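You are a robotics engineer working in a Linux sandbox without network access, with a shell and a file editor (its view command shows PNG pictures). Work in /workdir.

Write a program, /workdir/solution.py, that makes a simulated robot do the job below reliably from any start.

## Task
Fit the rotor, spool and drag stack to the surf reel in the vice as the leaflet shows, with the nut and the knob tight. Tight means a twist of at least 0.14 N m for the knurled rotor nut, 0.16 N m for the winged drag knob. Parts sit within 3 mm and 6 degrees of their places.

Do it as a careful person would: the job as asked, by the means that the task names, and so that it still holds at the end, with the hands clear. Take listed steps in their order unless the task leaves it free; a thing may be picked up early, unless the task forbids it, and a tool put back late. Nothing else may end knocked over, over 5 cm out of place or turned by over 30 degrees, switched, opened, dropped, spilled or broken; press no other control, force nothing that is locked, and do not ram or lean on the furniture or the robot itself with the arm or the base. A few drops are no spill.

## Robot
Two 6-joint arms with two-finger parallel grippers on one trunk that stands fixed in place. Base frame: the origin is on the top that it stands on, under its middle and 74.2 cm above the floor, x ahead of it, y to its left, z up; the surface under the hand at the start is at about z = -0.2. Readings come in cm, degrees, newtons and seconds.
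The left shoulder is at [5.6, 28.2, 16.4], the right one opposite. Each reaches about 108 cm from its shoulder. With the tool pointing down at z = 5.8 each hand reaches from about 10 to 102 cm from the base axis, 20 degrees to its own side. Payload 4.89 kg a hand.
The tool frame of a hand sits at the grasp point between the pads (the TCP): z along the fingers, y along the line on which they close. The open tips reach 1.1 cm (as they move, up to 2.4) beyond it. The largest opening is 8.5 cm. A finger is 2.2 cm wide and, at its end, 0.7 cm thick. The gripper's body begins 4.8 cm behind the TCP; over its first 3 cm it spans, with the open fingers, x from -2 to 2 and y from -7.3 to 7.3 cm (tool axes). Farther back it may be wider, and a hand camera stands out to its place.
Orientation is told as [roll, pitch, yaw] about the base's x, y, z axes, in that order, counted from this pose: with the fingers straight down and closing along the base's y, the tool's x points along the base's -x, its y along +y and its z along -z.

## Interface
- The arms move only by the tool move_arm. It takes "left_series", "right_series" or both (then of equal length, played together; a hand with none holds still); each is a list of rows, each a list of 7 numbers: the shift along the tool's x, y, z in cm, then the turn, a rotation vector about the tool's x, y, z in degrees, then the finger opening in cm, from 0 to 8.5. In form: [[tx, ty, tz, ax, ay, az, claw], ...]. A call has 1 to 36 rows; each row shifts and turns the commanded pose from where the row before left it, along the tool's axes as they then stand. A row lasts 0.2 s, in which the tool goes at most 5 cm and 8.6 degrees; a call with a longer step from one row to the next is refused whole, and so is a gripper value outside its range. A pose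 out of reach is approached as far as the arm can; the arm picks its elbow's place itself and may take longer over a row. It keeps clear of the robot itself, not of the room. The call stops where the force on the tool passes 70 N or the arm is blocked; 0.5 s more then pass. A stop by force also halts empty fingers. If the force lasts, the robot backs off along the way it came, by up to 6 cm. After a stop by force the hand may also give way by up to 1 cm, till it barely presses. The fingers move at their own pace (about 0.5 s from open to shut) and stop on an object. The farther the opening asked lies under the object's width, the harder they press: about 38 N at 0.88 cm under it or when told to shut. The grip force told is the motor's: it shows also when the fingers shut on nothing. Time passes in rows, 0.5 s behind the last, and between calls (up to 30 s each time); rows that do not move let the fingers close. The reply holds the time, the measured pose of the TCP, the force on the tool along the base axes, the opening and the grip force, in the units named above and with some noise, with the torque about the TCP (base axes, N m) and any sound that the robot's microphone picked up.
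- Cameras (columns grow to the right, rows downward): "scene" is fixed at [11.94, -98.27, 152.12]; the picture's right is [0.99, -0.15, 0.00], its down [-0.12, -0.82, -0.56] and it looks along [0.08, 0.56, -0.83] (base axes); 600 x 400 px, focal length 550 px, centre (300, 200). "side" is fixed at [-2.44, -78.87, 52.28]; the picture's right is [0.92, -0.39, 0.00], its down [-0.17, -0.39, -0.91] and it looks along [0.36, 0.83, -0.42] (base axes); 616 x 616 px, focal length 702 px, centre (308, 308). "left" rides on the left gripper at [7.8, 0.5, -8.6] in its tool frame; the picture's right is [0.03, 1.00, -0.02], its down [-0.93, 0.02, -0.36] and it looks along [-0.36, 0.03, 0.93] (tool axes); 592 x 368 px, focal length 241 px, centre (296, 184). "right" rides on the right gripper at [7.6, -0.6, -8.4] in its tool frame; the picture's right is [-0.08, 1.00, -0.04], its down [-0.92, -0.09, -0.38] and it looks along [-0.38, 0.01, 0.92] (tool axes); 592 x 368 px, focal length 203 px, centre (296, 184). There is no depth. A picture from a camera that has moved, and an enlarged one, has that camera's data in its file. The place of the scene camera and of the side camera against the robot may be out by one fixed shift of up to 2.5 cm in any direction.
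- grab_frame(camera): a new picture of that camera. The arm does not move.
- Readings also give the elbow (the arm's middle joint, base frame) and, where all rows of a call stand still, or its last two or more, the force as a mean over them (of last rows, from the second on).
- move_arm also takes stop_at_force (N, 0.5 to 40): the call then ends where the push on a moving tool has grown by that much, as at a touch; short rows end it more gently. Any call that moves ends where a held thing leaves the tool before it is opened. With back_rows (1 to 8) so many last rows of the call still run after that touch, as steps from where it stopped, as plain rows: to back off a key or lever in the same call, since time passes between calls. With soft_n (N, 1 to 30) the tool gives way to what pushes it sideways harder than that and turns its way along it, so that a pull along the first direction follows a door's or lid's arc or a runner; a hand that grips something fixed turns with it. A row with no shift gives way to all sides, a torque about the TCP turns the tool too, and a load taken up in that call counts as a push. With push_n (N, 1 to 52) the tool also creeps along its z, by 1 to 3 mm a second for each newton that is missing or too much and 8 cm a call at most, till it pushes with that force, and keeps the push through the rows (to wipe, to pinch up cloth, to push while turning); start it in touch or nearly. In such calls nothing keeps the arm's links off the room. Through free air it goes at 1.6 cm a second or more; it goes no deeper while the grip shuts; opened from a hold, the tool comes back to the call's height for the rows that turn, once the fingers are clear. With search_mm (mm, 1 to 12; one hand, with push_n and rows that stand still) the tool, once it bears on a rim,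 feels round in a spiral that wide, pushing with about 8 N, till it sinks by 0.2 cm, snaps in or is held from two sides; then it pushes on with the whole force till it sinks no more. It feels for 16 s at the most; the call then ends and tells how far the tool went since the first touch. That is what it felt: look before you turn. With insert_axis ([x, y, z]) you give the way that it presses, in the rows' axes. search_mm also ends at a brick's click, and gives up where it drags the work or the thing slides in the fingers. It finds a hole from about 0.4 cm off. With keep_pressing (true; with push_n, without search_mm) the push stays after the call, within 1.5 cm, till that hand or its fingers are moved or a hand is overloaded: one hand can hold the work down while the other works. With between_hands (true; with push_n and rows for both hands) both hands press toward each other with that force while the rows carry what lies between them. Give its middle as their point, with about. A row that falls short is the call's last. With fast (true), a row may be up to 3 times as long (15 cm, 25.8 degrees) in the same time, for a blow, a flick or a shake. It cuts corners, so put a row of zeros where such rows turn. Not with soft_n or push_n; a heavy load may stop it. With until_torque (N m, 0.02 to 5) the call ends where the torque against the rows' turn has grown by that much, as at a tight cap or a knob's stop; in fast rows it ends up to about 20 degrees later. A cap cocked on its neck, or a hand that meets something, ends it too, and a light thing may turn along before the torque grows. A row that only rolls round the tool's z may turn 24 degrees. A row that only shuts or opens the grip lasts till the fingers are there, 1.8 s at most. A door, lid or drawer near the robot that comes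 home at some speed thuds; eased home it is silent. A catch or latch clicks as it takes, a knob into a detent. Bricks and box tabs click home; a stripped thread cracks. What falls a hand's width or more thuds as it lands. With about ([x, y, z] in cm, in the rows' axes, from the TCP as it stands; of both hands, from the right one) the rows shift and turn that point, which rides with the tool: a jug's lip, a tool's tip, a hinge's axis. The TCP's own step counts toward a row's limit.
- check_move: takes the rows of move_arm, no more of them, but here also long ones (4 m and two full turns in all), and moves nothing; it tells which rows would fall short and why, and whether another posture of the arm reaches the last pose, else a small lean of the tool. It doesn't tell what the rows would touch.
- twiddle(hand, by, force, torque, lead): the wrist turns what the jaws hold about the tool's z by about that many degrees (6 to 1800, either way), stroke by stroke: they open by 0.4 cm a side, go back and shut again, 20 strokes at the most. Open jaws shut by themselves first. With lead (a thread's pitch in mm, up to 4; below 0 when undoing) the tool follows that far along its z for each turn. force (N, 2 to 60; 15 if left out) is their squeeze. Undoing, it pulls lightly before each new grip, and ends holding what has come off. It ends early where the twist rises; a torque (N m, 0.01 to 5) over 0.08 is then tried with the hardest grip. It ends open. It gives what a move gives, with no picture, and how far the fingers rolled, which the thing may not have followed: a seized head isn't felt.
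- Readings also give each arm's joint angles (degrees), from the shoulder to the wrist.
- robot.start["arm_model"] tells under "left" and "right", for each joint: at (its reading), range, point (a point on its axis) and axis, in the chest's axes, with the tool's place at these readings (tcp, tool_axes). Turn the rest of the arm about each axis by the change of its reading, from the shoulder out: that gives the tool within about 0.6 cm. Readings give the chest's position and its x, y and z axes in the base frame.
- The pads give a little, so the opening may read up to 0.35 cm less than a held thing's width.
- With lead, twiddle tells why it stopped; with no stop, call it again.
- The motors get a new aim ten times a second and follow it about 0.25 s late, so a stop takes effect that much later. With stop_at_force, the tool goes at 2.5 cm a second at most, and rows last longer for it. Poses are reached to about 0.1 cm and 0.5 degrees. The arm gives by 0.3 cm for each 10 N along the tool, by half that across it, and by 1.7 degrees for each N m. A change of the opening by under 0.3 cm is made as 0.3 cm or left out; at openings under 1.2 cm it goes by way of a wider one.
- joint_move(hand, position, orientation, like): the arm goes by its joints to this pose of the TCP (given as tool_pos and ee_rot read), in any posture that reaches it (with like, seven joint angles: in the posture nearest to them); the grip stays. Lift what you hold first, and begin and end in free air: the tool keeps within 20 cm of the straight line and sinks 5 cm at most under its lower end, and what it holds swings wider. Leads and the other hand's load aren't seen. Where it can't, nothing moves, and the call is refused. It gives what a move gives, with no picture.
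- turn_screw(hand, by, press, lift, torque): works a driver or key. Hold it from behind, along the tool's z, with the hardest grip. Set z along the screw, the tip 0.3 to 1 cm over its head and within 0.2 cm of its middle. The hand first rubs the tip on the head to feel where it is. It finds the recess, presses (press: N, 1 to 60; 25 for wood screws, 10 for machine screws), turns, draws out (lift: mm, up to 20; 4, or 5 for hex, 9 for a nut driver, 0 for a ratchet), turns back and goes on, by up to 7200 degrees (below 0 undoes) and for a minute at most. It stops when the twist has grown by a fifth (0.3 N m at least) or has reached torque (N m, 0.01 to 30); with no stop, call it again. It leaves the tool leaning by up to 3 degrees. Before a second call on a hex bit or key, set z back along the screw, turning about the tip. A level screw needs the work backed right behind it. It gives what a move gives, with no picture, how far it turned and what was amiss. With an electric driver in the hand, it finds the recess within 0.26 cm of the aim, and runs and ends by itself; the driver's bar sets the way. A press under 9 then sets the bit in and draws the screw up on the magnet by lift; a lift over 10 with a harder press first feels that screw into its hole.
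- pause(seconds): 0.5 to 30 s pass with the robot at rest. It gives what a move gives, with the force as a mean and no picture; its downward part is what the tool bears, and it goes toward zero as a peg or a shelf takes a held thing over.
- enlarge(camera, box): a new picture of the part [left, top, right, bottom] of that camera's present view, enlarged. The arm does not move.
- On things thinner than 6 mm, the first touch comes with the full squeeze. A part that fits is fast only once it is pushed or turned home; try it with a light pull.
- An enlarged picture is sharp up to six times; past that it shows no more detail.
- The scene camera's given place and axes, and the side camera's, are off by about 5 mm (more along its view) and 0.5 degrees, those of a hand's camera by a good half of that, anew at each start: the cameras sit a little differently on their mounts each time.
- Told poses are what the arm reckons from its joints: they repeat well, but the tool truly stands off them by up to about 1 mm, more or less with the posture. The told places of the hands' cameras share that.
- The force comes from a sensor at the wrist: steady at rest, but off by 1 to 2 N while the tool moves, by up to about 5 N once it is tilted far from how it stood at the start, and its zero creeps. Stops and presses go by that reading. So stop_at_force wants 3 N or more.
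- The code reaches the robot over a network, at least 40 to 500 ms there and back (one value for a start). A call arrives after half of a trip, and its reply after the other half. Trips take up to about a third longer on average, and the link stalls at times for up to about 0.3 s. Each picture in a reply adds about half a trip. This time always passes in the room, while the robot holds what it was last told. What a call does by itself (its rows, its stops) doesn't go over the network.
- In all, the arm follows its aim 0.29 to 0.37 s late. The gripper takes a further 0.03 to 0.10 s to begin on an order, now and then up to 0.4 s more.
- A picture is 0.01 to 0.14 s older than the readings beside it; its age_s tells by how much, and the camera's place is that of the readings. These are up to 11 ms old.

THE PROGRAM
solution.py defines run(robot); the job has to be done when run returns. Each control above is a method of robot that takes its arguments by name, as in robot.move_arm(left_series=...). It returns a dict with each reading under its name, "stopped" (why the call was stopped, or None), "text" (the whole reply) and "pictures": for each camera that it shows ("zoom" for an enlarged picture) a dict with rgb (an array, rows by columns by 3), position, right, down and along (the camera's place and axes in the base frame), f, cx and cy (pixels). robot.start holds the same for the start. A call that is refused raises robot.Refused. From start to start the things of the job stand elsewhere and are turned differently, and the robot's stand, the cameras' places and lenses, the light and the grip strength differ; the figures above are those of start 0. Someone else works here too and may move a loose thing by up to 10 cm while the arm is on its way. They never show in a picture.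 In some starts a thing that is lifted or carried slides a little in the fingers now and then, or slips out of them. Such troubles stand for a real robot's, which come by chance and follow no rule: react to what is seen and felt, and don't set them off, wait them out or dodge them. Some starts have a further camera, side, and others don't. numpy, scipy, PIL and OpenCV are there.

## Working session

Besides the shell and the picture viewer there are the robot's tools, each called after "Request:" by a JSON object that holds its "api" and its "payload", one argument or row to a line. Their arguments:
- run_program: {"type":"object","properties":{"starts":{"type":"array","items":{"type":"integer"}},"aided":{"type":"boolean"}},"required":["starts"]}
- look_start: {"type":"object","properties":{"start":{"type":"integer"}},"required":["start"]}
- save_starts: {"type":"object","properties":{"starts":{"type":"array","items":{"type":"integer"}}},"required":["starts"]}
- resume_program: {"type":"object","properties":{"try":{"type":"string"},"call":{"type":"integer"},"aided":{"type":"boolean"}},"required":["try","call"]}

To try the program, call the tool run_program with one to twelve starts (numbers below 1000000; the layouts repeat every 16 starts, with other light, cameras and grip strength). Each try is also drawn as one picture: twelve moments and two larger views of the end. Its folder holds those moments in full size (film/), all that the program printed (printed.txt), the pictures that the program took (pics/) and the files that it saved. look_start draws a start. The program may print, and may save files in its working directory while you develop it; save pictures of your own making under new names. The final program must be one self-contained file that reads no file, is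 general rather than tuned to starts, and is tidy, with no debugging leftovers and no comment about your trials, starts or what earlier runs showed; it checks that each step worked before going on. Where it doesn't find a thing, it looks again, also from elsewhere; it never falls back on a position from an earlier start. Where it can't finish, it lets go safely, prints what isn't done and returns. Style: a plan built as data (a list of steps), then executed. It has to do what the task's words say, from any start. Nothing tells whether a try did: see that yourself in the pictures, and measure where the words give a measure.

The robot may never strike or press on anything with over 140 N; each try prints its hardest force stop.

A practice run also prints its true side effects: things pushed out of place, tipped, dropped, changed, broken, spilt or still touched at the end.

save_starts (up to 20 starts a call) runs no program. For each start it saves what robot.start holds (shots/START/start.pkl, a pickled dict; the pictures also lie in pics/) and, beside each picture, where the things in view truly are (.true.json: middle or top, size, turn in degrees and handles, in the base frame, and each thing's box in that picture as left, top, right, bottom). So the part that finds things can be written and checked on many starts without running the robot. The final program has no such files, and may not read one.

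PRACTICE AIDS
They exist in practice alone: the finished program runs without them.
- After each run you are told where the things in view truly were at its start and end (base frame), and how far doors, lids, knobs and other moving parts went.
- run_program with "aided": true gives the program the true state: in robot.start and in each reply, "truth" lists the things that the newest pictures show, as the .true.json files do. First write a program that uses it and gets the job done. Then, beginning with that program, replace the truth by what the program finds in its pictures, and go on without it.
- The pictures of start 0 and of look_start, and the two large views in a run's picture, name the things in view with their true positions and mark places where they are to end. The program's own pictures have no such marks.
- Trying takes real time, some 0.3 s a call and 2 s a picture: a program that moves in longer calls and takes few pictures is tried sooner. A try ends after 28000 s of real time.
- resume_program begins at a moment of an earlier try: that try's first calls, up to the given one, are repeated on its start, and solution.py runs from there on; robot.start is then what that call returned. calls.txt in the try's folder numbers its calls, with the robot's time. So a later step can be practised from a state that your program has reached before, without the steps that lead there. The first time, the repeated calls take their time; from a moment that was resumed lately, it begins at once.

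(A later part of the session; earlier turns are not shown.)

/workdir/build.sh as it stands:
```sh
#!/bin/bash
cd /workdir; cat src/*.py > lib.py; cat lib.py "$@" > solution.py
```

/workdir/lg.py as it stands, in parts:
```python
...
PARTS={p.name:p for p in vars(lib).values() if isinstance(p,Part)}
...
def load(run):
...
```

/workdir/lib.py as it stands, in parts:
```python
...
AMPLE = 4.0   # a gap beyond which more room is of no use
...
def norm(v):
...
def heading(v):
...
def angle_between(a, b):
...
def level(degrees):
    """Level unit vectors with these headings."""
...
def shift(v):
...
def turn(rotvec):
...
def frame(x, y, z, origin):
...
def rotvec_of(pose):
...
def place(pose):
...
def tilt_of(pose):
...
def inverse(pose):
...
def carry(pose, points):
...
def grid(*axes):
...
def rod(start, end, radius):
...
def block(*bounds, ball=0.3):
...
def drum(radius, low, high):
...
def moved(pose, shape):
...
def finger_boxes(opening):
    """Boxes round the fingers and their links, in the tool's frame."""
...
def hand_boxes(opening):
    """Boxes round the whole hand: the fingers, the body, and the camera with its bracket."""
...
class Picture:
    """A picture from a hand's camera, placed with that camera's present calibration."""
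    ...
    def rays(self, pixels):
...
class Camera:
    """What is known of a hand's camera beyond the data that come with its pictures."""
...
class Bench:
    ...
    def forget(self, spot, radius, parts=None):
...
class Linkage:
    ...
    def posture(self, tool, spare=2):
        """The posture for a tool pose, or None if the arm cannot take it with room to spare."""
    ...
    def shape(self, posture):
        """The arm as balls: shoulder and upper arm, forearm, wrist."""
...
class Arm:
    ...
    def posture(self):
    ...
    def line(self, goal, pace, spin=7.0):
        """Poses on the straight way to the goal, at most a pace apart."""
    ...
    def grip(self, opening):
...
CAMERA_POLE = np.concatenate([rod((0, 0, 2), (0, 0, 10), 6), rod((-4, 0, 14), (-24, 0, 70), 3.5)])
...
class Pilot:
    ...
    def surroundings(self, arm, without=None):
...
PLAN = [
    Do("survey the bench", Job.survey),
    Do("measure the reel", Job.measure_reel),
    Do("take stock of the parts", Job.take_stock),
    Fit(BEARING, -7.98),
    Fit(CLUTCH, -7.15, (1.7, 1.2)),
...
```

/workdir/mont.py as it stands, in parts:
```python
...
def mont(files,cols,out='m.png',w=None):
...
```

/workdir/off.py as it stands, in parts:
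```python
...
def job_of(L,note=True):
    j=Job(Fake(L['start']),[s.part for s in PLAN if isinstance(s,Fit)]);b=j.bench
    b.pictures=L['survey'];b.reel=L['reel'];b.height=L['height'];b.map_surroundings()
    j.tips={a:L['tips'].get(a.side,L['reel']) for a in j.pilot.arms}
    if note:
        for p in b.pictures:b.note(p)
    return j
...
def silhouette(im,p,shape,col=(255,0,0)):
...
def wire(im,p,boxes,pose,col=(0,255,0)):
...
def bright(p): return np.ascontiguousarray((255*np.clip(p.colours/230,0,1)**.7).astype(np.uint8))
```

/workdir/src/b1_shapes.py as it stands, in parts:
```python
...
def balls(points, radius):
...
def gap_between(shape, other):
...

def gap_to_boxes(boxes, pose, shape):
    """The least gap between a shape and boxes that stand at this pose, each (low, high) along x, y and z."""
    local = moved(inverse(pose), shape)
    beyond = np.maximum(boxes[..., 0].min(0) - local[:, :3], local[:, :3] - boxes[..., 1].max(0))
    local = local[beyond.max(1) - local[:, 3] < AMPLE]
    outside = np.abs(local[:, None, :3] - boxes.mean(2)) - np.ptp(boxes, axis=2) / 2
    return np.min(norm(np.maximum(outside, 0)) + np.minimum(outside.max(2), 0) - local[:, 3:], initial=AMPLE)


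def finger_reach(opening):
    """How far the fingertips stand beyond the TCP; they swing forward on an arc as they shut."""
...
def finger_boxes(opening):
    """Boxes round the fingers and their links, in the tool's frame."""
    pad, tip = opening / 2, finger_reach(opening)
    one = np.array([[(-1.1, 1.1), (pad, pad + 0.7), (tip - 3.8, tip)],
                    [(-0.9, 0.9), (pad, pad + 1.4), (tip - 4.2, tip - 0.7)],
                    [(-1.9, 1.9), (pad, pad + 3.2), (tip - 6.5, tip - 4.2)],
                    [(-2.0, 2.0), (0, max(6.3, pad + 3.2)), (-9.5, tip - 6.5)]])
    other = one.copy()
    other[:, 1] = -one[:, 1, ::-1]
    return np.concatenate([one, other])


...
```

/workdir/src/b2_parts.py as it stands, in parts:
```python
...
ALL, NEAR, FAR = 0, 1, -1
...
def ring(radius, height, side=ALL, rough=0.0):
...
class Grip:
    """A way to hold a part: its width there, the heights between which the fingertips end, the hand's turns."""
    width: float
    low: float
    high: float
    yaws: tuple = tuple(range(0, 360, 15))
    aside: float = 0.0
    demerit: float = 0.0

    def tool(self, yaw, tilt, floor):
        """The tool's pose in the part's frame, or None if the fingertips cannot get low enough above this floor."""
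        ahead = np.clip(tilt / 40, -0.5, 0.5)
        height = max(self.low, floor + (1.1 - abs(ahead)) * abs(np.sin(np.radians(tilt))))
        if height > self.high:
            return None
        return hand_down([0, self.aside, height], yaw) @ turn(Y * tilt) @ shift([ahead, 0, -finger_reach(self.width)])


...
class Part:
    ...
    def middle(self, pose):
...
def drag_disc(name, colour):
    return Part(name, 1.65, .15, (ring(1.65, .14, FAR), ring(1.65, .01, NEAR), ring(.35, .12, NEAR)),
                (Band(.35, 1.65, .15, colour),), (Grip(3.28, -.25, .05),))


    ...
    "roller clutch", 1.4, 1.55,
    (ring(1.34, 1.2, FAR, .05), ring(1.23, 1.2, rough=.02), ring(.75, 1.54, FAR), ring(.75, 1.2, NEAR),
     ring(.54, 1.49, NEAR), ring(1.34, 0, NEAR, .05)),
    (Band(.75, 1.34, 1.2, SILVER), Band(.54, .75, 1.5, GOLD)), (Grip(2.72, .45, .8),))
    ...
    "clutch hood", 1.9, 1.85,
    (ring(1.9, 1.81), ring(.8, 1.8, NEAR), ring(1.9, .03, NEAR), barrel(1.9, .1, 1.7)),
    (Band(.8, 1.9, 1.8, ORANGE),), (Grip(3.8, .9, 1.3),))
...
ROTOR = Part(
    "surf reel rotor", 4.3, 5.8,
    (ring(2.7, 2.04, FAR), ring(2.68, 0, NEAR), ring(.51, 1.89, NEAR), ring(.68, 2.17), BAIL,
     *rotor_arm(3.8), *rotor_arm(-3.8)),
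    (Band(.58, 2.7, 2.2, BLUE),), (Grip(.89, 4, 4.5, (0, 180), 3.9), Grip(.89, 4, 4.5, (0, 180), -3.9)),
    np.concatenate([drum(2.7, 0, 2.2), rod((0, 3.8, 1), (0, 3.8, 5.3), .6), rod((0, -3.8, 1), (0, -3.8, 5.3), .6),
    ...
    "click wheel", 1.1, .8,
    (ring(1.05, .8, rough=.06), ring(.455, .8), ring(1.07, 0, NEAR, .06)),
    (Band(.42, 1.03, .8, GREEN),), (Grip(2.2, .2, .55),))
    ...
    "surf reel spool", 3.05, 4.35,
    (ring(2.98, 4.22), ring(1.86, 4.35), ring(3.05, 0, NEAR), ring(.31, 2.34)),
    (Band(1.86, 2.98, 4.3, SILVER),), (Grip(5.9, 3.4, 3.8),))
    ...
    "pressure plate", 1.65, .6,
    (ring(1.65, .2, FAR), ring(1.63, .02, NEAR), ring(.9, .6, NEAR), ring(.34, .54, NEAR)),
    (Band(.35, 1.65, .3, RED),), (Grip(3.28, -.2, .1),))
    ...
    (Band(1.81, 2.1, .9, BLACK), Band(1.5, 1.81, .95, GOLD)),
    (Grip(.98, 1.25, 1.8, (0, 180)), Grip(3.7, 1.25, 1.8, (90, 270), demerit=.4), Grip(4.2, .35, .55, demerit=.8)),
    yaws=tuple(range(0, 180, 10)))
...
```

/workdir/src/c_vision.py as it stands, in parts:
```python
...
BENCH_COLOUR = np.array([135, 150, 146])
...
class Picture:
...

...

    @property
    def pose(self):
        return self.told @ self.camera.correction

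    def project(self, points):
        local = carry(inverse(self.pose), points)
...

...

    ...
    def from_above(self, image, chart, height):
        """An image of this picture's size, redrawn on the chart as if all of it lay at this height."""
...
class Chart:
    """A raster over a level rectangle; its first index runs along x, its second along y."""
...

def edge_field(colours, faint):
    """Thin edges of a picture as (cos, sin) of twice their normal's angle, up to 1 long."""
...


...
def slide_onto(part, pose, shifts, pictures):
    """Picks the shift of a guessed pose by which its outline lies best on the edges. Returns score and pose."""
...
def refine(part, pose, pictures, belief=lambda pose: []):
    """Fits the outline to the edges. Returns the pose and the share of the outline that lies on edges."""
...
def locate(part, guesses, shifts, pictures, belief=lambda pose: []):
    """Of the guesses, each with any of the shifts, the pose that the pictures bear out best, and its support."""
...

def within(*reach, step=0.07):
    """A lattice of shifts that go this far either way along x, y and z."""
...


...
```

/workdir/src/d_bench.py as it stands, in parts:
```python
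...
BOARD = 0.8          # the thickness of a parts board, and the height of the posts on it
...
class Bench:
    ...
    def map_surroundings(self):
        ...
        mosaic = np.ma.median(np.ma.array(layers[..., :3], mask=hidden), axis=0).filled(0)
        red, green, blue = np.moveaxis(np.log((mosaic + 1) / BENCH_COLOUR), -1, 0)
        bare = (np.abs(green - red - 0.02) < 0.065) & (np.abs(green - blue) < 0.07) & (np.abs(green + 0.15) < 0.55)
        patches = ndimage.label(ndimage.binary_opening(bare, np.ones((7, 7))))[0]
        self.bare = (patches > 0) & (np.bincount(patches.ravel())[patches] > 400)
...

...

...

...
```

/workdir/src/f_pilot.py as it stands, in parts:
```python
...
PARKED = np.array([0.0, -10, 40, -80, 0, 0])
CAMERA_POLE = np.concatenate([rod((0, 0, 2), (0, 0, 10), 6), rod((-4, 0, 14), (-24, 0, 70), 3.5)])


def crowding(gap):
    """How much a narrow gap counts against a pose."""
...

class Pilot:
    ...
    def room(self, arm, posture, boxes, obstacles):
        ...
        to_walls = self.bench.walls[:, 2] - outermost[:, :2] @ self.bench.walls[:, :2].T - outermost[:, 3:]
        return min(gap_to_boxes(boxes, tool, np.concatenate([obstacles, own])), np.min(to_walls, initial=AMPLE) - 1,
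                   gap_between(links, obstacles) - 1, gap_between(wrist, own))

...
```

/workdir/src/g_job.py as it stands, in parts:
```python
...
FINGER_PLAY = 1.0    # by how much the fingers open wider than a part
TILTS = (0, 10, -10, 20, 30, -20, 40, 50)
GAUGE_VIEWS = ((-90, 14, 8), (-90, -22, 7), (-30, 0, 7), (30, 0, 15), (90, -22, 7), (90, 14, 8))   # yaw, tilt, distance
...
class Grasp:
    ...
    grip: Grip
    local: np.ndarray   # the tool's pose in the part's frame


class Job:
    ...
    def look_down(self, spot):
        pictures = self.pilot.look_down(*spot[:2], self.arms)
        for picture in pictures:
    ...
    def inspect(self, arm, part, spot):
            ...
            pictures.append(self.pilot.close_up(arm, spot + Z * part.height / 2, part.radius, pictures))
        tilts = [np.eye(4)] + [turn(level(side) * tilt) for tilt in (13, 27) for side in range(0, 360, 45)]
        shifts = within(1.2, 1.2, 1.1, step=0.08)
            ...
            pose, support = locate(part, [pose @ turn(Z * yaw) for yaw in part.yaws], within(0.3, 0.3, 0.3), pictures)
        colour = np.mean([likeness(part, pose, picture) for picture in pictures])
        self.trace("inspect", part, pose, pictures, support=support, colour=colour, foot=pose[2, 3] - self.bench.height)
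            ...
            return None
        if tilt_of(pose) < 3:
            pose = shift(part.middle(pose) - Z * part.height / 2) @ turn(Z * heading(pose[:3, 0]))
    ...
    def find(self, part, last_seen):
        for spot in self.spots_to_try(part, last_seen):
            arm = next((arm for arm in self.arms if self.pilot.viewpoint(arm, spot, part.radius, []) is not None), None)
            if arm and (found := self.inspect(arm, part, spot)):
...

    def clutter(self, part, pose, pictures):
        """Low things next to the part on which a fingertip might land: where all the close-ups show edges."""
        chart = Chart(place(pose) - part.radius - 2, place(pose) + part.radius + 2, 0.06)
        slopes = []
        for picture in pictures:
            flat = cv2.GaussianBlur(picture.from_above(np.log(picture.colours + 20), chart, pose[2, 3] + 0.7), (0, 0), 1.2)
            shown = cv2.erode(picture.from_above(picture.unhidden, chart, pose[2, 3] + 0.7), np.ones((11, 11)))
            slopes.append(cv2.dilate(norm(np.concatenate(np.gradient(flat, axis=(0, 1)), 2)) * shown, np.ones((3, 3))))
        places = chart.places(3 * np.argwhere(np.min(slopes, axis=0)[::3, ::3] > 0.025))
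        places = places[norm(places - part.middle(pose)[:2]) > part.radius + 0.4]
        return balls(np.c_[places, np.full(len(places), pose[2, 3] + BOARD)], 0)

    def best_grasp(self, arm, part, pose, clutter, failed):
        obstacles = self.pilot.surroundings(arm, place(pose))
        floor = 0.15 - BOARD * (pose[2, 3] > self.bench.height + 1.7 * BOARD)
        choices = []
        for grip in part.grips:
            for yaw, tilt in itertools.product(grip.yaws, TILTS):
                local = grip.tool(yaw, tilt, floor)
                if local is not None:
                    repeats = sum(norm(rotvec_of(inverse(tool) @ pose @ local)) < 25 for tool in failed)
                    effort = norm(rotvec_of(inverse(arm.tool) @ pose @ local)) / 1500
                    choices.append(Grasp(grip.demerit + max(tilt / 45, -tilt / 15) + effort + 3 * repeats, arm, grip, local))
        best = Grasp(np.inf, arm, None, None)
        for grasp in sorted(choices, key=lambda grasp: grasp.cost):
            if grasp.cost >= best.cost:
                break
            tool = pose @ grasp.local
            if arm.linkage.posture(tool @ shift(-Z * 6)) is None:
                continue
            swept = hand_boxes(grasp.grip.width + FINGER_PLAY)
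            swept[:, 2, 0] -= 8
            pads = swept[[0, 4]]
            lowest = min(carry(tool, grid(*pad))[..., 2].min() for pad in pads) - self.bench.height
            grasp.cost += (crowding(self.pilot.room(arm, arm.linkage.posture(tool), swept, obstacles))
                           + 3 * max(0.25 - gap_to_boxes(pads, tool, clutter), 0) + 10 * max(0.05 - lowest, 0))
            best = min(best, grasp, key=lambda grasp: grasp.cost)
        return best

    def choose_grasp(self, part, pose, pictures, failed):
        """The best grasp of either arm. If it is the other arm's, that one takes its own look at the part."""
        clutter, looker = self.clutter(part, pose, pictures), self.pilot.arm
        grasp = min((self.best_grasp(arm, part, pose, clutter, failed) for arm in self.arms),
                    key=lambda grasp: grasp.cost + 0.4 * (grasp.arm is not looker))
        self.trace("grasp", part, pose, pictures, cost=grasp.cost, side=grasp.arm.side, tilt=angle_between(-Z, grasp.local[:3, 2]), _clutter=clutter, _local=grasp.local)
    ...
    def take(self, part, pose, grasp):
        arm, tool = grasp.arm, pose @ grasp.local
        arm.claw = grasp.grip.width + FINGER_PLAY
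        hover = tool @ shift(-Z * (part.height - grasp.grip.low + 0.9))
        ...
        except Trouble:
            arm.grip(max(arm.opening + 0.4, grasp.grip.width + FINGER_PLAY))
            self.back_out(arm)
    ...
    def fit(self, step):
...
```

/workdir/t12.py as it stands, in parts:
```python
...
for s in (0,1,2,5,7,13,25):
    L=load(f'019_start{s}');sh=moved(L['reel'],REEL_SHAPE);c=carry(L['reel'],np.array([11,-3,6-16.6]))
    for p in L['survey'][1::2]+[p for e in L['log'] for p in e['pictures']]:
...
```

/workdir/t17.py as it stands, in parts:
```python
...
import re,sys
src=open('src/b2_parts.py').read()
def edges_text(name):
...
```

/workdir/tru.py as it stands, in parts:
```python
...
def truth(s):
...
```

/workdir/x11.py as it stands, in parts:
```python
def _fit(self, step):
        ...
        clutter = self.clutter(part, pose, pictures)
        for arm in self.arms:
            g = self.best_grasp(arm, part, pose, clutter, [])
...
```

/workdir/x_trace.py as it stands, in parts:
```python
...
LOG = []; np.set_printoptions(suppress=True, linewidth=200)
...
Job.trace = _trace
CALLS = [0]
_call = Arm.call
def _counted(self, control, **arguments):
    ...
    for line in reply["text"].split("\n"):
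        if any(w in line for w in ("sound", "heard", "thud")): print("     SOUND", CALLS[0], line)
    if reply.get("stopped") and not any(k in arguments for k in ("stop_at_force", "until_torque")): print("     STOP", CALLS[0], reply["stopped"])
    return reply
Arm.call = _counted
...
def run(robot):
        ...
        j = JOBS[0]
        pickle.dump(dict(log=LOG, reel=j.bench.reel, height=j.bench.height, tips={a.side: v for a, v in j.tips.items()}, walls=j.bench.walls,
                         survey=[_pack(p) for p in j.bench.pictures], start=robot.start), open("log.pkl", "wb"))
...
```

```bash
cd /workdir; python - <<'EOF'
s=open('src/b2_parts.py').read()
s=s.replace('''(ring(1.34, 1.2, FAR, .05), ring(1.23, 1.2, rough=.02), ring(.75, 1.54, FAR), ring(.75, 1.2, NEAR),
     ring(.54, 1.49, NEAR), ring(1.34, 0, NEAR, .05)),''','''(ring(1.35, 1.2, rough=.05), ring(1.25, 1.2, rough=.02), ring(.75, 1.53, FAR), ring(.75, 1.2, NEAR), ring(.6, 1.55)),''')
s=s.replace("ring(.455, .8), ring(1.07, 0, NEAR, .06))","ring(.455, .8), ring(.33, .68, FAR))")
s=s.replace("(ring(1.65, .14, FAR), ring(1.65, .01, NEAR), ring(.35, .12, NEAR))","(ring(1.64, .13, FAR), ring(1.64, .06, NEAR, .02), ring(.37, .13, rough=.02))")
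s=s.replace("(ring(1.65, .2, FAR), ring(1.63, .02, NEAR), ring(.9, .6, NEAR), ring(.34, .54, NEAR))","(ring(1.65, .18, FAR), ring(1.65, .08, NEAR, .02), ring(.88, .58, rough=.02), ring(.38, .58, rough=.02))")
s=s.replace("ring(1.9, 1.81), ring(.8, 1.8, NEAR), ring(1.9, .03, NEAR)","ring(1.9, 1.78), ring(.81, 1.79, NEAR), ring(1.9, .04, NEAR)")
s=s.replace("ring(2.98, 4.22), ring(1.86, 4.35), ring(3.05, 0, NEAR), ring(.31, 2.34)","ring(2.96, 4.16), ring(1.85, 4.35), ring(3.05, .02, NEAR), ring(.31, 2.34)")
open('src/b2_parts.py','w').write(s)
s=open('src/c_vision.py').read()
s=s.replace('''def within(''','''def hunt(part, spot, pictures):
    """The pose of a part that stands or leans somewhere about this spot, and its support."""
    shifts = within(1.2, 1.2, 1.1, step=0.08)
    leans = [np.eye(4)] + [turn(level(side) * tilt) for tilt in (13, 27) for side in range(0, 360, 45)]
    yaws = sorted(part.yaws, key=lambda yaw: -slide_onto(part, shift(spot) @ turn(Z * yaw), shifts, pictures)[0])
    best = locate(part, [shift(spot) @ lean @ turn(Z * yaw) for lean in leans for yaw in yaws[:3]], shifts, pictures)
    for step in (6, 3):
        nudged = [best[0] @ turn(step * axis) for axis in (X, Y, Z, -X, -Y, -Z)]
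        best = max(best, locate(part, nudged, within(0.5, 0.5, 0.3), pictures), key=lambda fit: fit[1])
    return best


def within(''')
open('src/c_vision.py','w').write(s)
s=open('src/g_job.py').read()
a=s.index("        tilts = [np.eye(4)]");b=s.index("        colour = np.mean([likeness")
s=s[:a]+"        pose, support = hunt(part, spot, pictures)\n"+s[b:]
s=s.replace("if tilt_of(pose) < 3:","if part.radius * np.radians(tilt_of(pose)) < 0.2:")
s=s.replace('''    @property
    def arms(self):
        """The arms that are fit for work, the one that is out first."""
        return sorted(self.tips, key=lambda arm: arm is not self.pilot.arm)
''','''    def bother(self, arm, spot):
        """How unhandy it is for an arm to work at this spot."""
        return abs(norm((spot[:2] - arm.linkage.shoulder[:2])) - 45) / 40 + 0.25 * (arm is not self.pilot.arm)

    def arms_for(self, spot):
        return sorted(self.tips, key=lambda arm: self.bother(arm, spot))
''')
s=s.replace("look_down(*spot[:2], self.arms)","look_down(*spot[:2], self.arms_for(spot))").replace("for arm in self.arms if self.pilot.viewpoint","for arm in self.arms_for(spot) if self.pilot.viewpoint")
s=s.replace('''for arm in self.arms),
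                    key=lambda grasp: grasp.cost + 0.4 * (grasp.arm is not looker))''','''for arm in self.tips),
                    key=lambda grasp: grasp.cost + self.bother(grasp.arm, place(pose)))''')
open('src/g_job.py','w').write(s)
EOF
sed -i 's/self.arms:/self.tips:/' x11.py; ./build.sh x_trace.py
cat > t19.py <<'EOF'
from off import *
import time
ims=[]
for s in sys.argv[1:]:
    L=load(f'019_start{s}');j=job_of(L);print('start',s,end=': ')
    for e in L['log']:
        if e['tag']!='inspect':continue
        part=PARTS[e['part']];t=e['truth'][0]
        pose,sup=hunt(part,np.r_[place(e['pose'])[:2]+.3,L['height']+.8],e['pictures'])
        if abs(tilt_of(pose)-t['tilt'])>3 or sup<.75: print('FIT',part.name,round(tilt_of(pose),1),t['tilt'],round(sup,2),end=' | ')
        if part.radius*np.radians(tilt_of(pose))<.2: pose=shift(part.middle(pose)-Z*part.height/2)@turn(Z*heading(pose[:3,0]))
        cl=j.clutter(part,pose,e['pictures'])
        g=min((j.best_grasp(a,part,pose,cl,[]) for a in j.tips),key=lambda g:g.cost)
        if g.cost>1.2:
            tool=pose@g.local;sw=hand_boxes(g.grip.width+FINGER_PLAY);sw[:,2,0]-=8
            room=j.pilot.room(g.arm,g.arm.linkage.posture(tool),sw,j.pilot.surroundings(g.arm,place(pose)))
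            txt=f"{s} {part.name[-6:]} c{g.cost:.1f} t{angle_between(-Z,g.local[:3,2]):.0f} room{room:.1f}";print(txt,end=' | ')
            p=e['pictures'][0];im=bright(p)
            for u in p.project(cl[:,:3]): cv2.circle(im,u.astype(int).tolist(),2,(0,0,255),-1)
            wire(im,p,finger_boxes(g.grip.width+FINGER_PLAY)[[0,4]],tool);cv2.putText(im,txt,(4,24),0,.8,(255,0,0),2);ims.append(im)
        j.bench.forget(place(pose),part.radius+.7);j.bench.loose.remove(part)
        st=[q for q in PLAN if isinstance(q,Fit) and q.part is part][0];j.bench.fitted.append(moved(L['reel']@shift(Z*st.seat),part.body))
    print()
mont(ims,5,w=350)
EOF
time python t19.py 0 1 2 5 7 13 14 25
```

```text
start 0: 0 earing c1.4 t30 room2.3 | 0 clutch c2.6 t40 room0.5 | 0 or nut c1.5 t50 room1.0 | 
start 1: 1 earing c1.4 t0 room3.0 | 1 h hood c1.7 t40 room1.1 | 1 or nut c1.6 t0 room1.2 | 
start 2: 2 earing c1.6 t0 room3.0 | 2 clutch c7.2 t50 room-0.0 | 2  wheel c1.6 t40 room1.2 | FIT bronze drag disc 3.5 0 0.96 | 
start 5: 5  wheel c2.1 t40 room1.1 | 5 g knob c2.3 t50 room1.1 | 
start 7: 7 clutch c1.7 t0 room1.8 | FIT surf reel rotor 11.0 11 0.74 | 7 or nut c1.4 t0 room3.0 | 7 g disc c1.2 t0 room2.6 | 7 g knob c2.6 t40 room1.4 | 
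start 13: 13 clutch c1.2 t0 room1.3 | FIT steel drag disc 3.5 0 0.96 | 
start 14: 14 g knob c11.4 t50 room-0.6 | 
start 25: FIT roller clutch 3.3 0 0.88 | 25 clutch c1.4 t0 room1.0 | 25 or nut c2.2 t40 room1.0 | 
real	2m58.966s
user	2m58.722s
sys	0m0.576s
```

View /workdir/m.png

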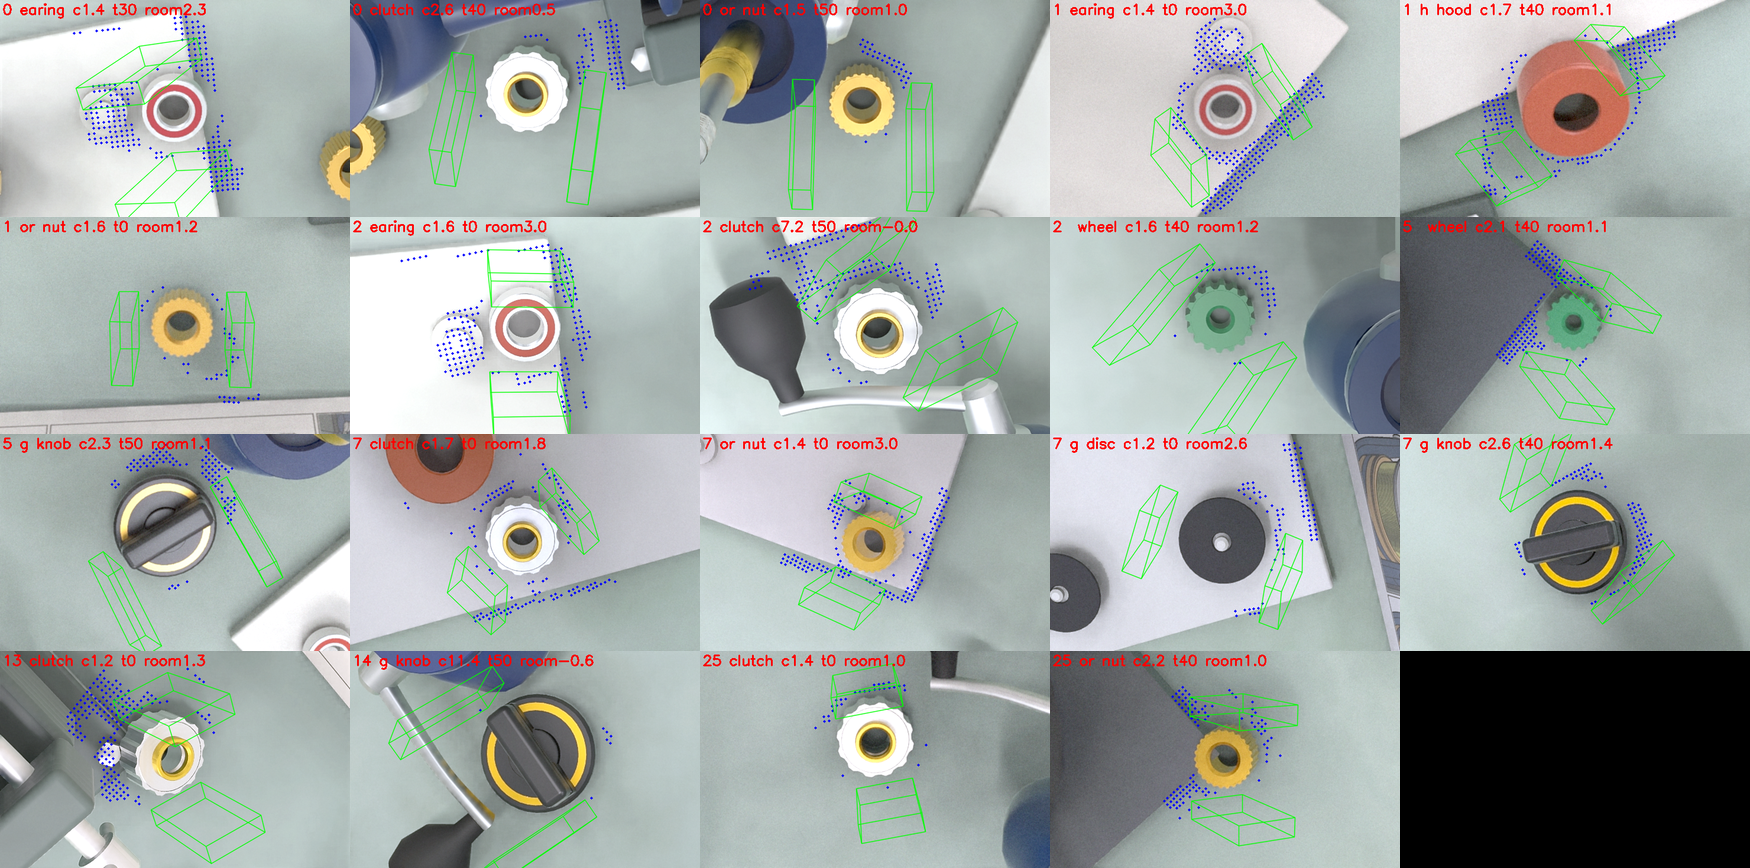

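```bash
cd /workdir; cat tru.py; python - <<'EOF'
from tru import *
import numpy as np
for s in (2,18,14,30,0,16):
    T=truth(s)
    T=T if isinstance(T,list) else list(T.values())
    print(s,[(t['name'][-5:],t['centre'][:2],t['yaw']) for t in T if any(k in t['name'] for k in('roller','knob','bearing','click'))])
EOF
```

```text
import json,glob,sys,pickle
def truth(s):
    out={}
    for f in sorted(glob.glob(f'shots/{s}/pics/*.true.json')):
        for t in json.load(open(f))['things']:
            out[(t['name'],tuple(t['centre']))]=t
    return list(out.values())
if __name__=='__main__':
  for s in sys.argv[1:]:
    st=pickle.load(open(f'shots/{s}/start.pkl','rb'))
    print('==',s,st['left_tool_pos'],st['right_tool_pos'],st['chest position'],[(k,v['f']) for k,v in st['pictures'].items()])
    for t in sorted(truth(s),key=lambda t:t['name']):
        print('  ',t['name'],t['centre'],t['size'],t['yaw'],t['tilt'],t['foot_top_z'], {k:v for k,v in t.items() if k not in ('name','centre','size','yaw','tilt','foot_top_z','box')} or '')
2 [('aring', [25.8, -5.8], 103.0), ('lutch', [24.9, 9.6], 35.0), ('wheel', [21.7, 4.0], 96.0), (' knob', [31.7, 44.0], 141.0)]
18 [('aring', [25.8, -5.8], 103.0), ('lutch', [24.9, 9.6], 35.0), ('wheel', [21.7, 4.0], 96.0), (' knob', [31.7, 44.0], 141.0)]
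14 [('aring', [20.5, -10.2], 25.0), ('lutch', [12.9, -8.7], 22.0), ('wheel', [29.1, 25.1], 25.0), (' knob', [23.6, 2.2], 171.0)]
30 [('aring', [20.5, -10.2], 25.0), ('lutch', [12.9, -8.7], 22.0), ('wheel', [29.1, 25.1], 25.0), (' knob', [23.6, 2.2], 171.0)]
0 [('aring', [23.6, -10.8], -33.0), ('lutch', [33.2, -3.6], -152.0), ('wheel', [43.8, 10.5], 13.0), (' knob', [36.9, 38.9], -111.0)]
16 [('aring', [23.6, -10.8], -33.0), ('lutch', [33.2, -3.6], -152.0), ('wheel', [43.8, 10.5], 13.0), (' knob', [36.9, 38.9], -111.0)]
```

```bash
cd /workdir; python - <<'EOF'
s=open('src/b1_shapes.py').read()
s=s.replace('''                    [(-2.0, 2.0), (0, max(6.3, pad + 3.2)), (-9.5, tip - 6.5)]])
''','''                    [(-2.0, 2.0), (0, 4.8 + 0.6 * pad), (tip - 7.8, tip - 6.5)],
                    [(-2.0, 2.0), (0, 6.2 + 0.26 * pad), (-9.5, tip - 7.8)]])
''').replace("    return np.concatenate([one, other])","    return np.stack([one, other], 1).reshape(-1, 3, 2)").replace("Boxes round the fingers and their links, in the tool's frame.","Boxes round the fingers and their links in the tool's frame, the two pads first.")
s=s.replace('''def gap_to_boxes(boxes, pose, shape):
    """The least gap between a shape and boxes that stand at this pose, each (low, high) along x, y and z."""''','''def gaps_to_boxes(boxes, pose, shape):
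    """The gaps between a shape's nearer balls and boxes that stand at this pose, each (low, high) along x, y and z."""''')
s=s.replace("local[:, 3:], initial=AMPLE)\n\n\ndef finger_reach","local[:, 3:], axis=1)\n\n\ndef finger_reach")
open('src/b1_shapes.py','w').write(s)
s=open('src/f_pilot.py').read()
s=s.replace('''        return min(gap_to_boxes(boxes, tool, np.concatenate([obstacles, own])), np.min(to_walls, initial=AMPLE) - 1,
                   gap_between(links, obstacles) - 1, gap_between(wrist, own))''','''        return min(gaps_to_boxes(boxes, tool, np.concatenate([obstacles, own])).min(initial=AMPLE),
                   to_walls.min(initial=AMPLE) - 1, gap_between(links, obstacles) - 1, gap_between(wrist, own))''')
open('src/f_pilot.py','w').write(s)
s=open('src/b2_parts.py').read()
s=s.replace("yaws: tuple = tuple(range(0, 360, 15))\n    aside: float = 0.0","yaws: tuple = tuple(range(0, 360, 10))\n    aside: tuple = (0, 0)").replace("[0, self.aside, height]","[*self.aside, height]")
s=s.replace("(Grip(.89, 4, 4.5, (0, 180), 3.9), Grip(.89, 4, 4.5, (0, 180), -3.9))","tuple(Grip(.89, 4, 4.5, (0, 180), (0, y)) for y in (3.87, -3.87))")
s=s.replace("(Grip(.98, 1.25, 1.8, (0, 180)), Grip(3.7, 1.25, 1.8, (90, 270), demerit=.4), Grip(4.2, .35, .55, demerit=.8)),","""(Grip(.98, 1.25, 1.8, (0, 180)), *(Grip(.98, 1.25, 1.8, (0, 180), (x, 0), .4) for x in (1, -1)),
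     Grip(3.7, 1.25, 1.8, (90, 270), demerit=.4), Grip(4.2, .35, .55, demerit=.8)),""")
open('src/b2_parts.py','w').write(s)
s=open('src/c_vision.py').read()
s=s.replace('''def edge_field(''','''def is_bare(colours):
    """Where the colours are those of the bare bench, lit or shaded."""
    red, green, blue = np.moveaxis(np.log((colours + 1) / BENCH_COLOUR), -1, 0)
    return (np.abs(green - red - 0.02) < 0.065) & (np.abs(green - blue) < 0.07) & (np.abs(green + 0.15) < 0.55)


def edge_field(''')
open('src/c_vision.py','w').write(s)
s=open('src/d_bench.py').read()
a=s.index("        red, green, blue =");b=s.index("        patches =")
s=s[:a]+s[b:].replace("binary_opening(bare,","binary_opening(is_bare(mosaic),")
open('src/d_bench.py','w').write(s)
s=open('src/g_job.py').read()
s=s.replace("TILTS = (0, 10, -10, 20, 30, -20, 40, 50)","TILTS = (-30, -20, -10, 0, 10, 20, 30, 40, 50, 58)")
s=s.replace("    local: np.ndarray   # the tool's pose in the part's frame\n","    local: np.ndarray   # the tool's pose in the part's frame\n    opening: float\n")
a=s.index("    def clutter(");b=s.index("    def choose_grasp")
s=s[:a]+'''    def clutter(self, part, pose, pictures):
        """Low things next to the part on which a fingertip might land: sharp edges, or anything on a bare bench."""
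        chart, top = Chart(place(pose) - part.radius - 2, place(pose) + part.radius + 2, 0.04), pose[2, 3] + BOARD
        found = np.ones(chart.shape, bool)
        for picture in pictures:
            flat = picture.from_above(cv2.GaussianBlur(picture.colours, (0, 0), 1), chart, top - 0.1)
            sharp = norm(cv2.Laplacian(cv2.GaussianBlur(np.log(flat + 20), (0, 0), 1), -1)) > 0.025
            covered = ~is_bare(cv2.blur(flat, (5, 5))) & (pose[2, 3] < self.bench.height + 0.5)
            shown = ndimage.binary_erosion(picture.from_above(picture.unhidden, chart, top), iterations=8)
            found &= (ndimage.binary_dilation(sharp, iterations=2) | covered) & shown
        places = chart.places(4 * np.argwhere(found[::4, ::4]))
        places = places[norm(places - part.middle(pose)[:2]) > part.radius + 0.4]
        return balls(np.c_[places, np.full(len(places), top)], 0)

    def best_grasp(self, arm, part, pose, clutter, failed):
        obstacles = self.pilot.surroundings(arm, place(pose))
        floor = 0.15 - BOARD * (pose[2, 3] > self.bench.height + 1.7 * BOARD)
        choices = []
        for grip in part.grips:
            for yaw, tilt, play in itertools.product(grip.yaws, TILTS, (FINGER_PLAY, FINGER_PLAY / 2)):
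                local = grip.tool(yaw, tilt, floor)
                if local is not None:
                    tool = pose @ local
                    repeats = sum(min(abs(old[:3, 1] @ tool[:3, 1]), old[:3, 2] @ tool[:3, 2]) > 0.85 for old in failed)
                    effort = norm(rotvec_of(inverse(arm.tool) @ tool)) / 1500
                    cost = grip.demerit + max(tilt / 45, -tilt / 15) + 0.6 * (FINGER_PLAY - play) + effort + 3 * repeats
                    choices.append(Grasp(cost, arm, grip, local, grip.width + play))
        best = Grasp(np.inf, arm, None, None, 0)
        for grasp in sorted(choices, key=lambda grasp: grasp.cost):
            if grasp.cost >= best.cost:
                break
            tool = pose @ grasp.local
            if arm.linkage.posture(tool @ shift(-Z * 6)) is None:
                continue
            swept = hand_boxes(grasp.opening)
            swept[:, 2, 0] -= 8
            lowest = np.array([carry(tool, grid(*box))[..., 2].min() for box in swept]) - self.bench.height
            room = min(self.pilot.room(arm, arm.linkage.posture(tool), swept, obstacles), lowest[4:].min())
            in_the_way = np.sum(gaps_to_boxes(swept[:2], tool, clutter) < 0.2)
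            grasp.cost += crowding(room) + min(in_the_way / 25, 1.5) + 10 * max(0.05 - lowest[:2].min(), 0)
            best = min(best, grasp, key=lambda grasp: grasp.cost)
        return best

'''+s[b:]
s=s.replace("arm.claw = grasp.grip.width + FINGER_PLAY","arm.claw = grasp.opening").replace("arm.opening + 0.4, grasp.grip.width + FINGER_PLAY","arm.opening + 0.4, grasp.opening")
open('src/g_job.py','w').write(s)
s=open('t19.py').read()
s=s.replace("g.grip.width+FINGER_PLAY","g.opening").replace("[[0,4]]","[:2]").replace("g.cost>1.2","g.cost>.8")
s=s.replace("pose,sup=hunt(part,np.r_[place(e['pose'])[:2]+.3,L['height']+.8],e['pictures'])","pose,sup=hunt(part,np.r_[place(e['pose'])[:2]+.3,L['height']+.8],e['pictures']) if part is ROTOR else refine(part,e['pose'],e['pictures'])")
open('t19.py','w').write(s)
EOF
./build.sh x_trace.py; time python t19.py 0 1 2 5 7 13 14 25
```

```text
start 0: 0 clutch c1.9 t30 room0.6 | 0 or nut c1.4 t50 room1.1 | 
start 1: 1 h hood c1.3 t50 room2.3 | 
start 2: 2 clutch c5.3 t50 room0.1 | 2  wheel c1.1 t40 room1.3 | FIT surf reel spool 0.5 0 0.68 | FIT bronze drag disc 3.1 0 0.95 | 
start 5: 5  wheel c1.2 t40 room1.1 | 5 g knob c1.8 t50 room1.1 | 
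start 7: FIT surf reel rotor 11.0 11 0.74 | 7 g knob c1.8 t50 room1.0 | 
start 13: FIT steel drag disc 3.5 0 0.96 | FIT bronze drag disc 3.1 0 0.96 | 
start 14: 14 g knob c8.6 t58 room-0.3 | 
start 25: FIT roller clutch 3.4 0 0.86 | 25 or nut c1.3 t50 room1.2 | 
real	2m16.505s
user	2m15.857s
sys	0m0.685s
```

View /workdir/m.png

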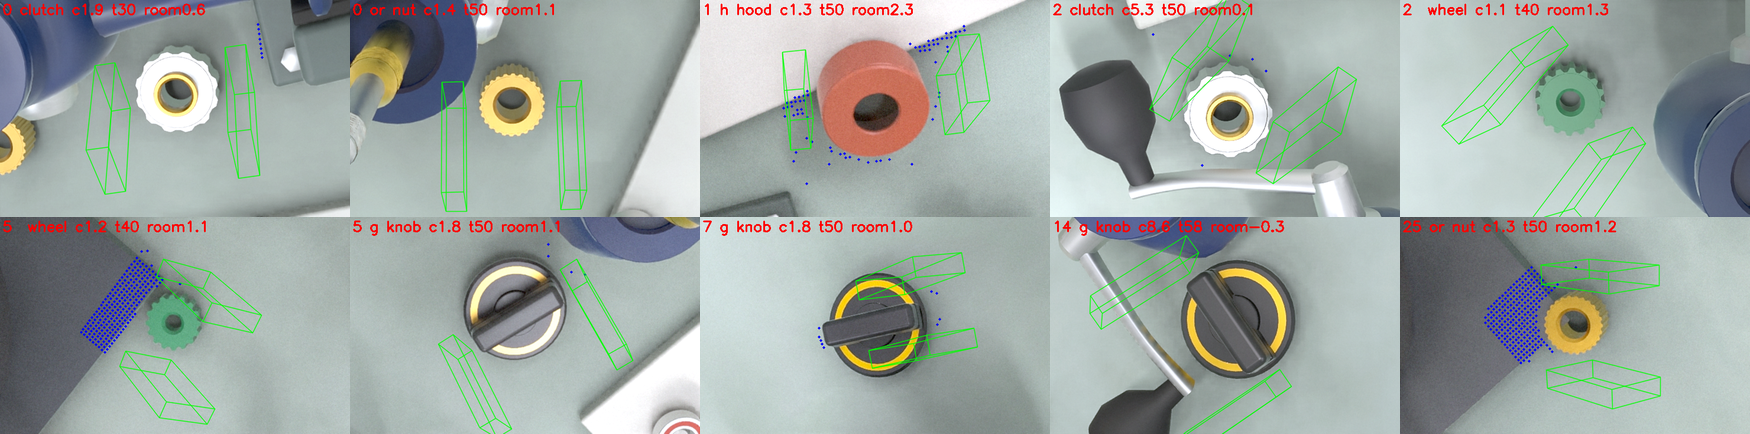

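```bash
cd /workdir; cat > t20.py <<'EOF'
from off import *
ims=[]
for s in (14,0):
    L=load(f'019_start{s}');j=job_of(L,False)
    sh=[CAMERA_POLE]+[a.linkage.foot for a in j.pilot.arms]
    P=[L['survey'][4],L['survey'][12]][:1+(s==14)]+[Picture(L['start']['pictures'][k],Camera(),np.eye(4),8) for k in ('scene','side') if k in L['start']['pictures']]
    for p in P:
        im=np.ascontiguousarray((255*(p.rgb/255.)**.7).astype(np.uint8))
        for q in sh: silhouette(im,p,q)
        if p.size[0]!=592:
            for a in j.pilot.arms: silhouette(im,p,np.concatenate(a.linkage.shape(a.posture)),(0,255,0))
        ims.append(im[:400] if p.size[0]!=616 else im[150:550])
mont(ims[:6],3)
EOF
python t20.py
```

```text
(no output)
```

View /workdir/m.png

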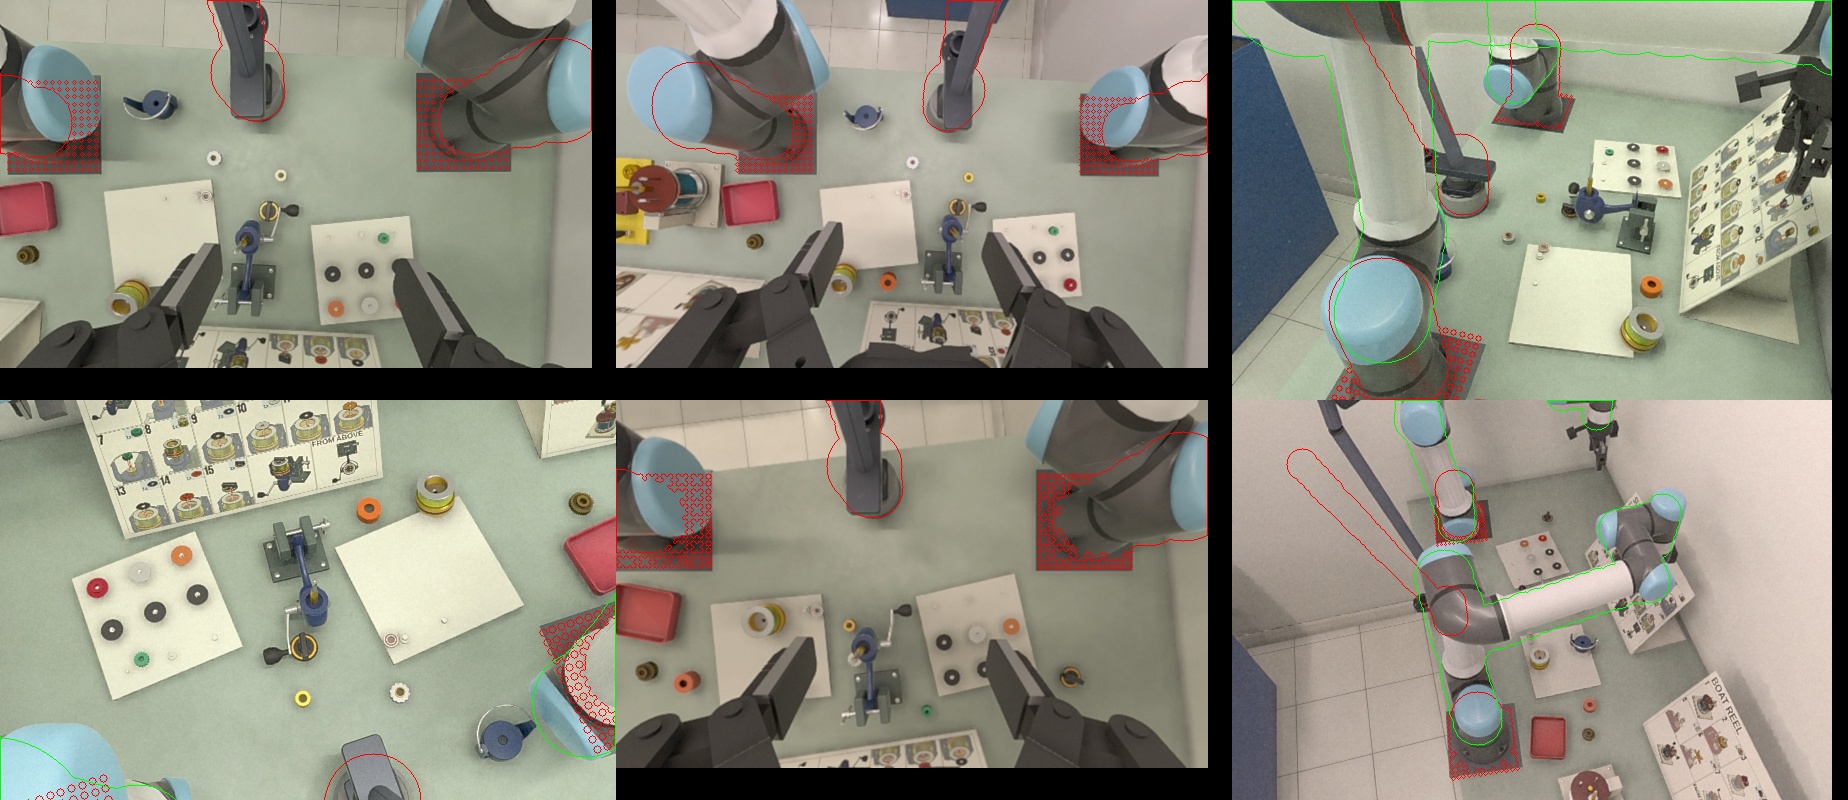

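```bash
cd /workdir; cat > t21.py <<'EOF'
from off import *
L=load('019_start14');L0=load('019_start0')
fx=lambda L,k:Picture(L['start']['pictures'][k],Camera(),np.eye(4),8)
A,B,S,S0,D=L['survey'][4],L['survey'][12],fx(L,'scene'),fx(L0,'scene'),fx(L,'side')
def tri(*obs):
    M=0;b=0
    for p,u in obs:
        d=p.rays(np.array(u,float));P=np.eye(3)-np.outer(d,d);M=M+P;b=b+P@place(p.pose)
    return np.linalg.solve(M,b)
def aty(p,u,ax=1,v=0):
    d=p.rays(np.array(u,float));o=place(p.pose);return o+d*(v-o[ax])/d[ax]
print(tri((A,(231,108)),(B,(328,124)),(S,(260,174))),tri((A,(262,110)),(B,(354,125)),(S,(265,162))))
print(tri((A,(246,72)),(B,(341,92)),(S,(224,157))))
print(aty(S0,(105,32)),aty(S0,(186,155)),aty(S,(176,50)),aty(S,(224,157)),aty(S0,(92,0)),aty(S0,(188,203)))
print(aty(A,(258,123),2,1),aty(A,(284,95),2,1),aty(S,(232,218),2,0))
EOF
python t21.py
```

```text
[ 6.74 -2.31 10.22] [6.61 2.65 9.58]
[-0.02  0.03 10.74]
[-14.39   0.    77.44] [-4.84  0.   35.18] [-7.29  0.   33.48] [-0.81  0.   10.91] [-14.67   0.    85.16] [-8.1   0.   12.48]
[5.86 0.23 1.  ] [0.27 5.47 1.  ] [ 2.29 -6.58  0.  ]
```

```bash
cd /workdir; python - <<'EOF'
s=open('src/f_pilot.py').read()
a=s.index("CAMERA_POLE =");b=s.index("def crowding")
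s=s[:a]+'''CAMERA_POLE = np.concatenate([drum(5.8, 0, 8), block((-5, 7), (-2.6, 2.6), (8, 10.6), ball=0.6), balls((-8, 0, 12), 4.5),
                              rod((0, 0, 12), (-14.5, 0, 78), 2.5), rod((-14.5, 0, 78), (-14.5, 0, 110), 2.5)])


'''+s[b:]
open('src/f_pilot.py','w').write(s)
s=open('x_trace.py').read()
s=s.replace('''("sound", "heard", "thud")): print("     SOUND", CALLS[0], line)''','''("sound", "heard", "thud", "out of reach", "search")): print("     NOTE", CALLS[0], line[:170])
    MOVES.append((CALLS[0], self.side, control, {k: v for k, v in arguments.items() if "series" not in k}, self.tool, reply["text"]))
    for t in reply.get("truth", []): SEEN.append((CALLS[0], t)) if control in ("enlarge", "grab_frame") else 0''')
s=s.replace('reply["stopped"])\n','reply["stopped"][:70], place(self.tool))\n')
s=s.replace("CALLS = [0]","CALLS = [0]; MOVES = []; SEEN = []").replace("dict(log=LOG,","dict(log=LOG, moves=MOVES, seen=SEEN,")
open('x_trace.py','w').write(s)
EOF
./build.sh x_trace.py
```

```text
(no output)
```

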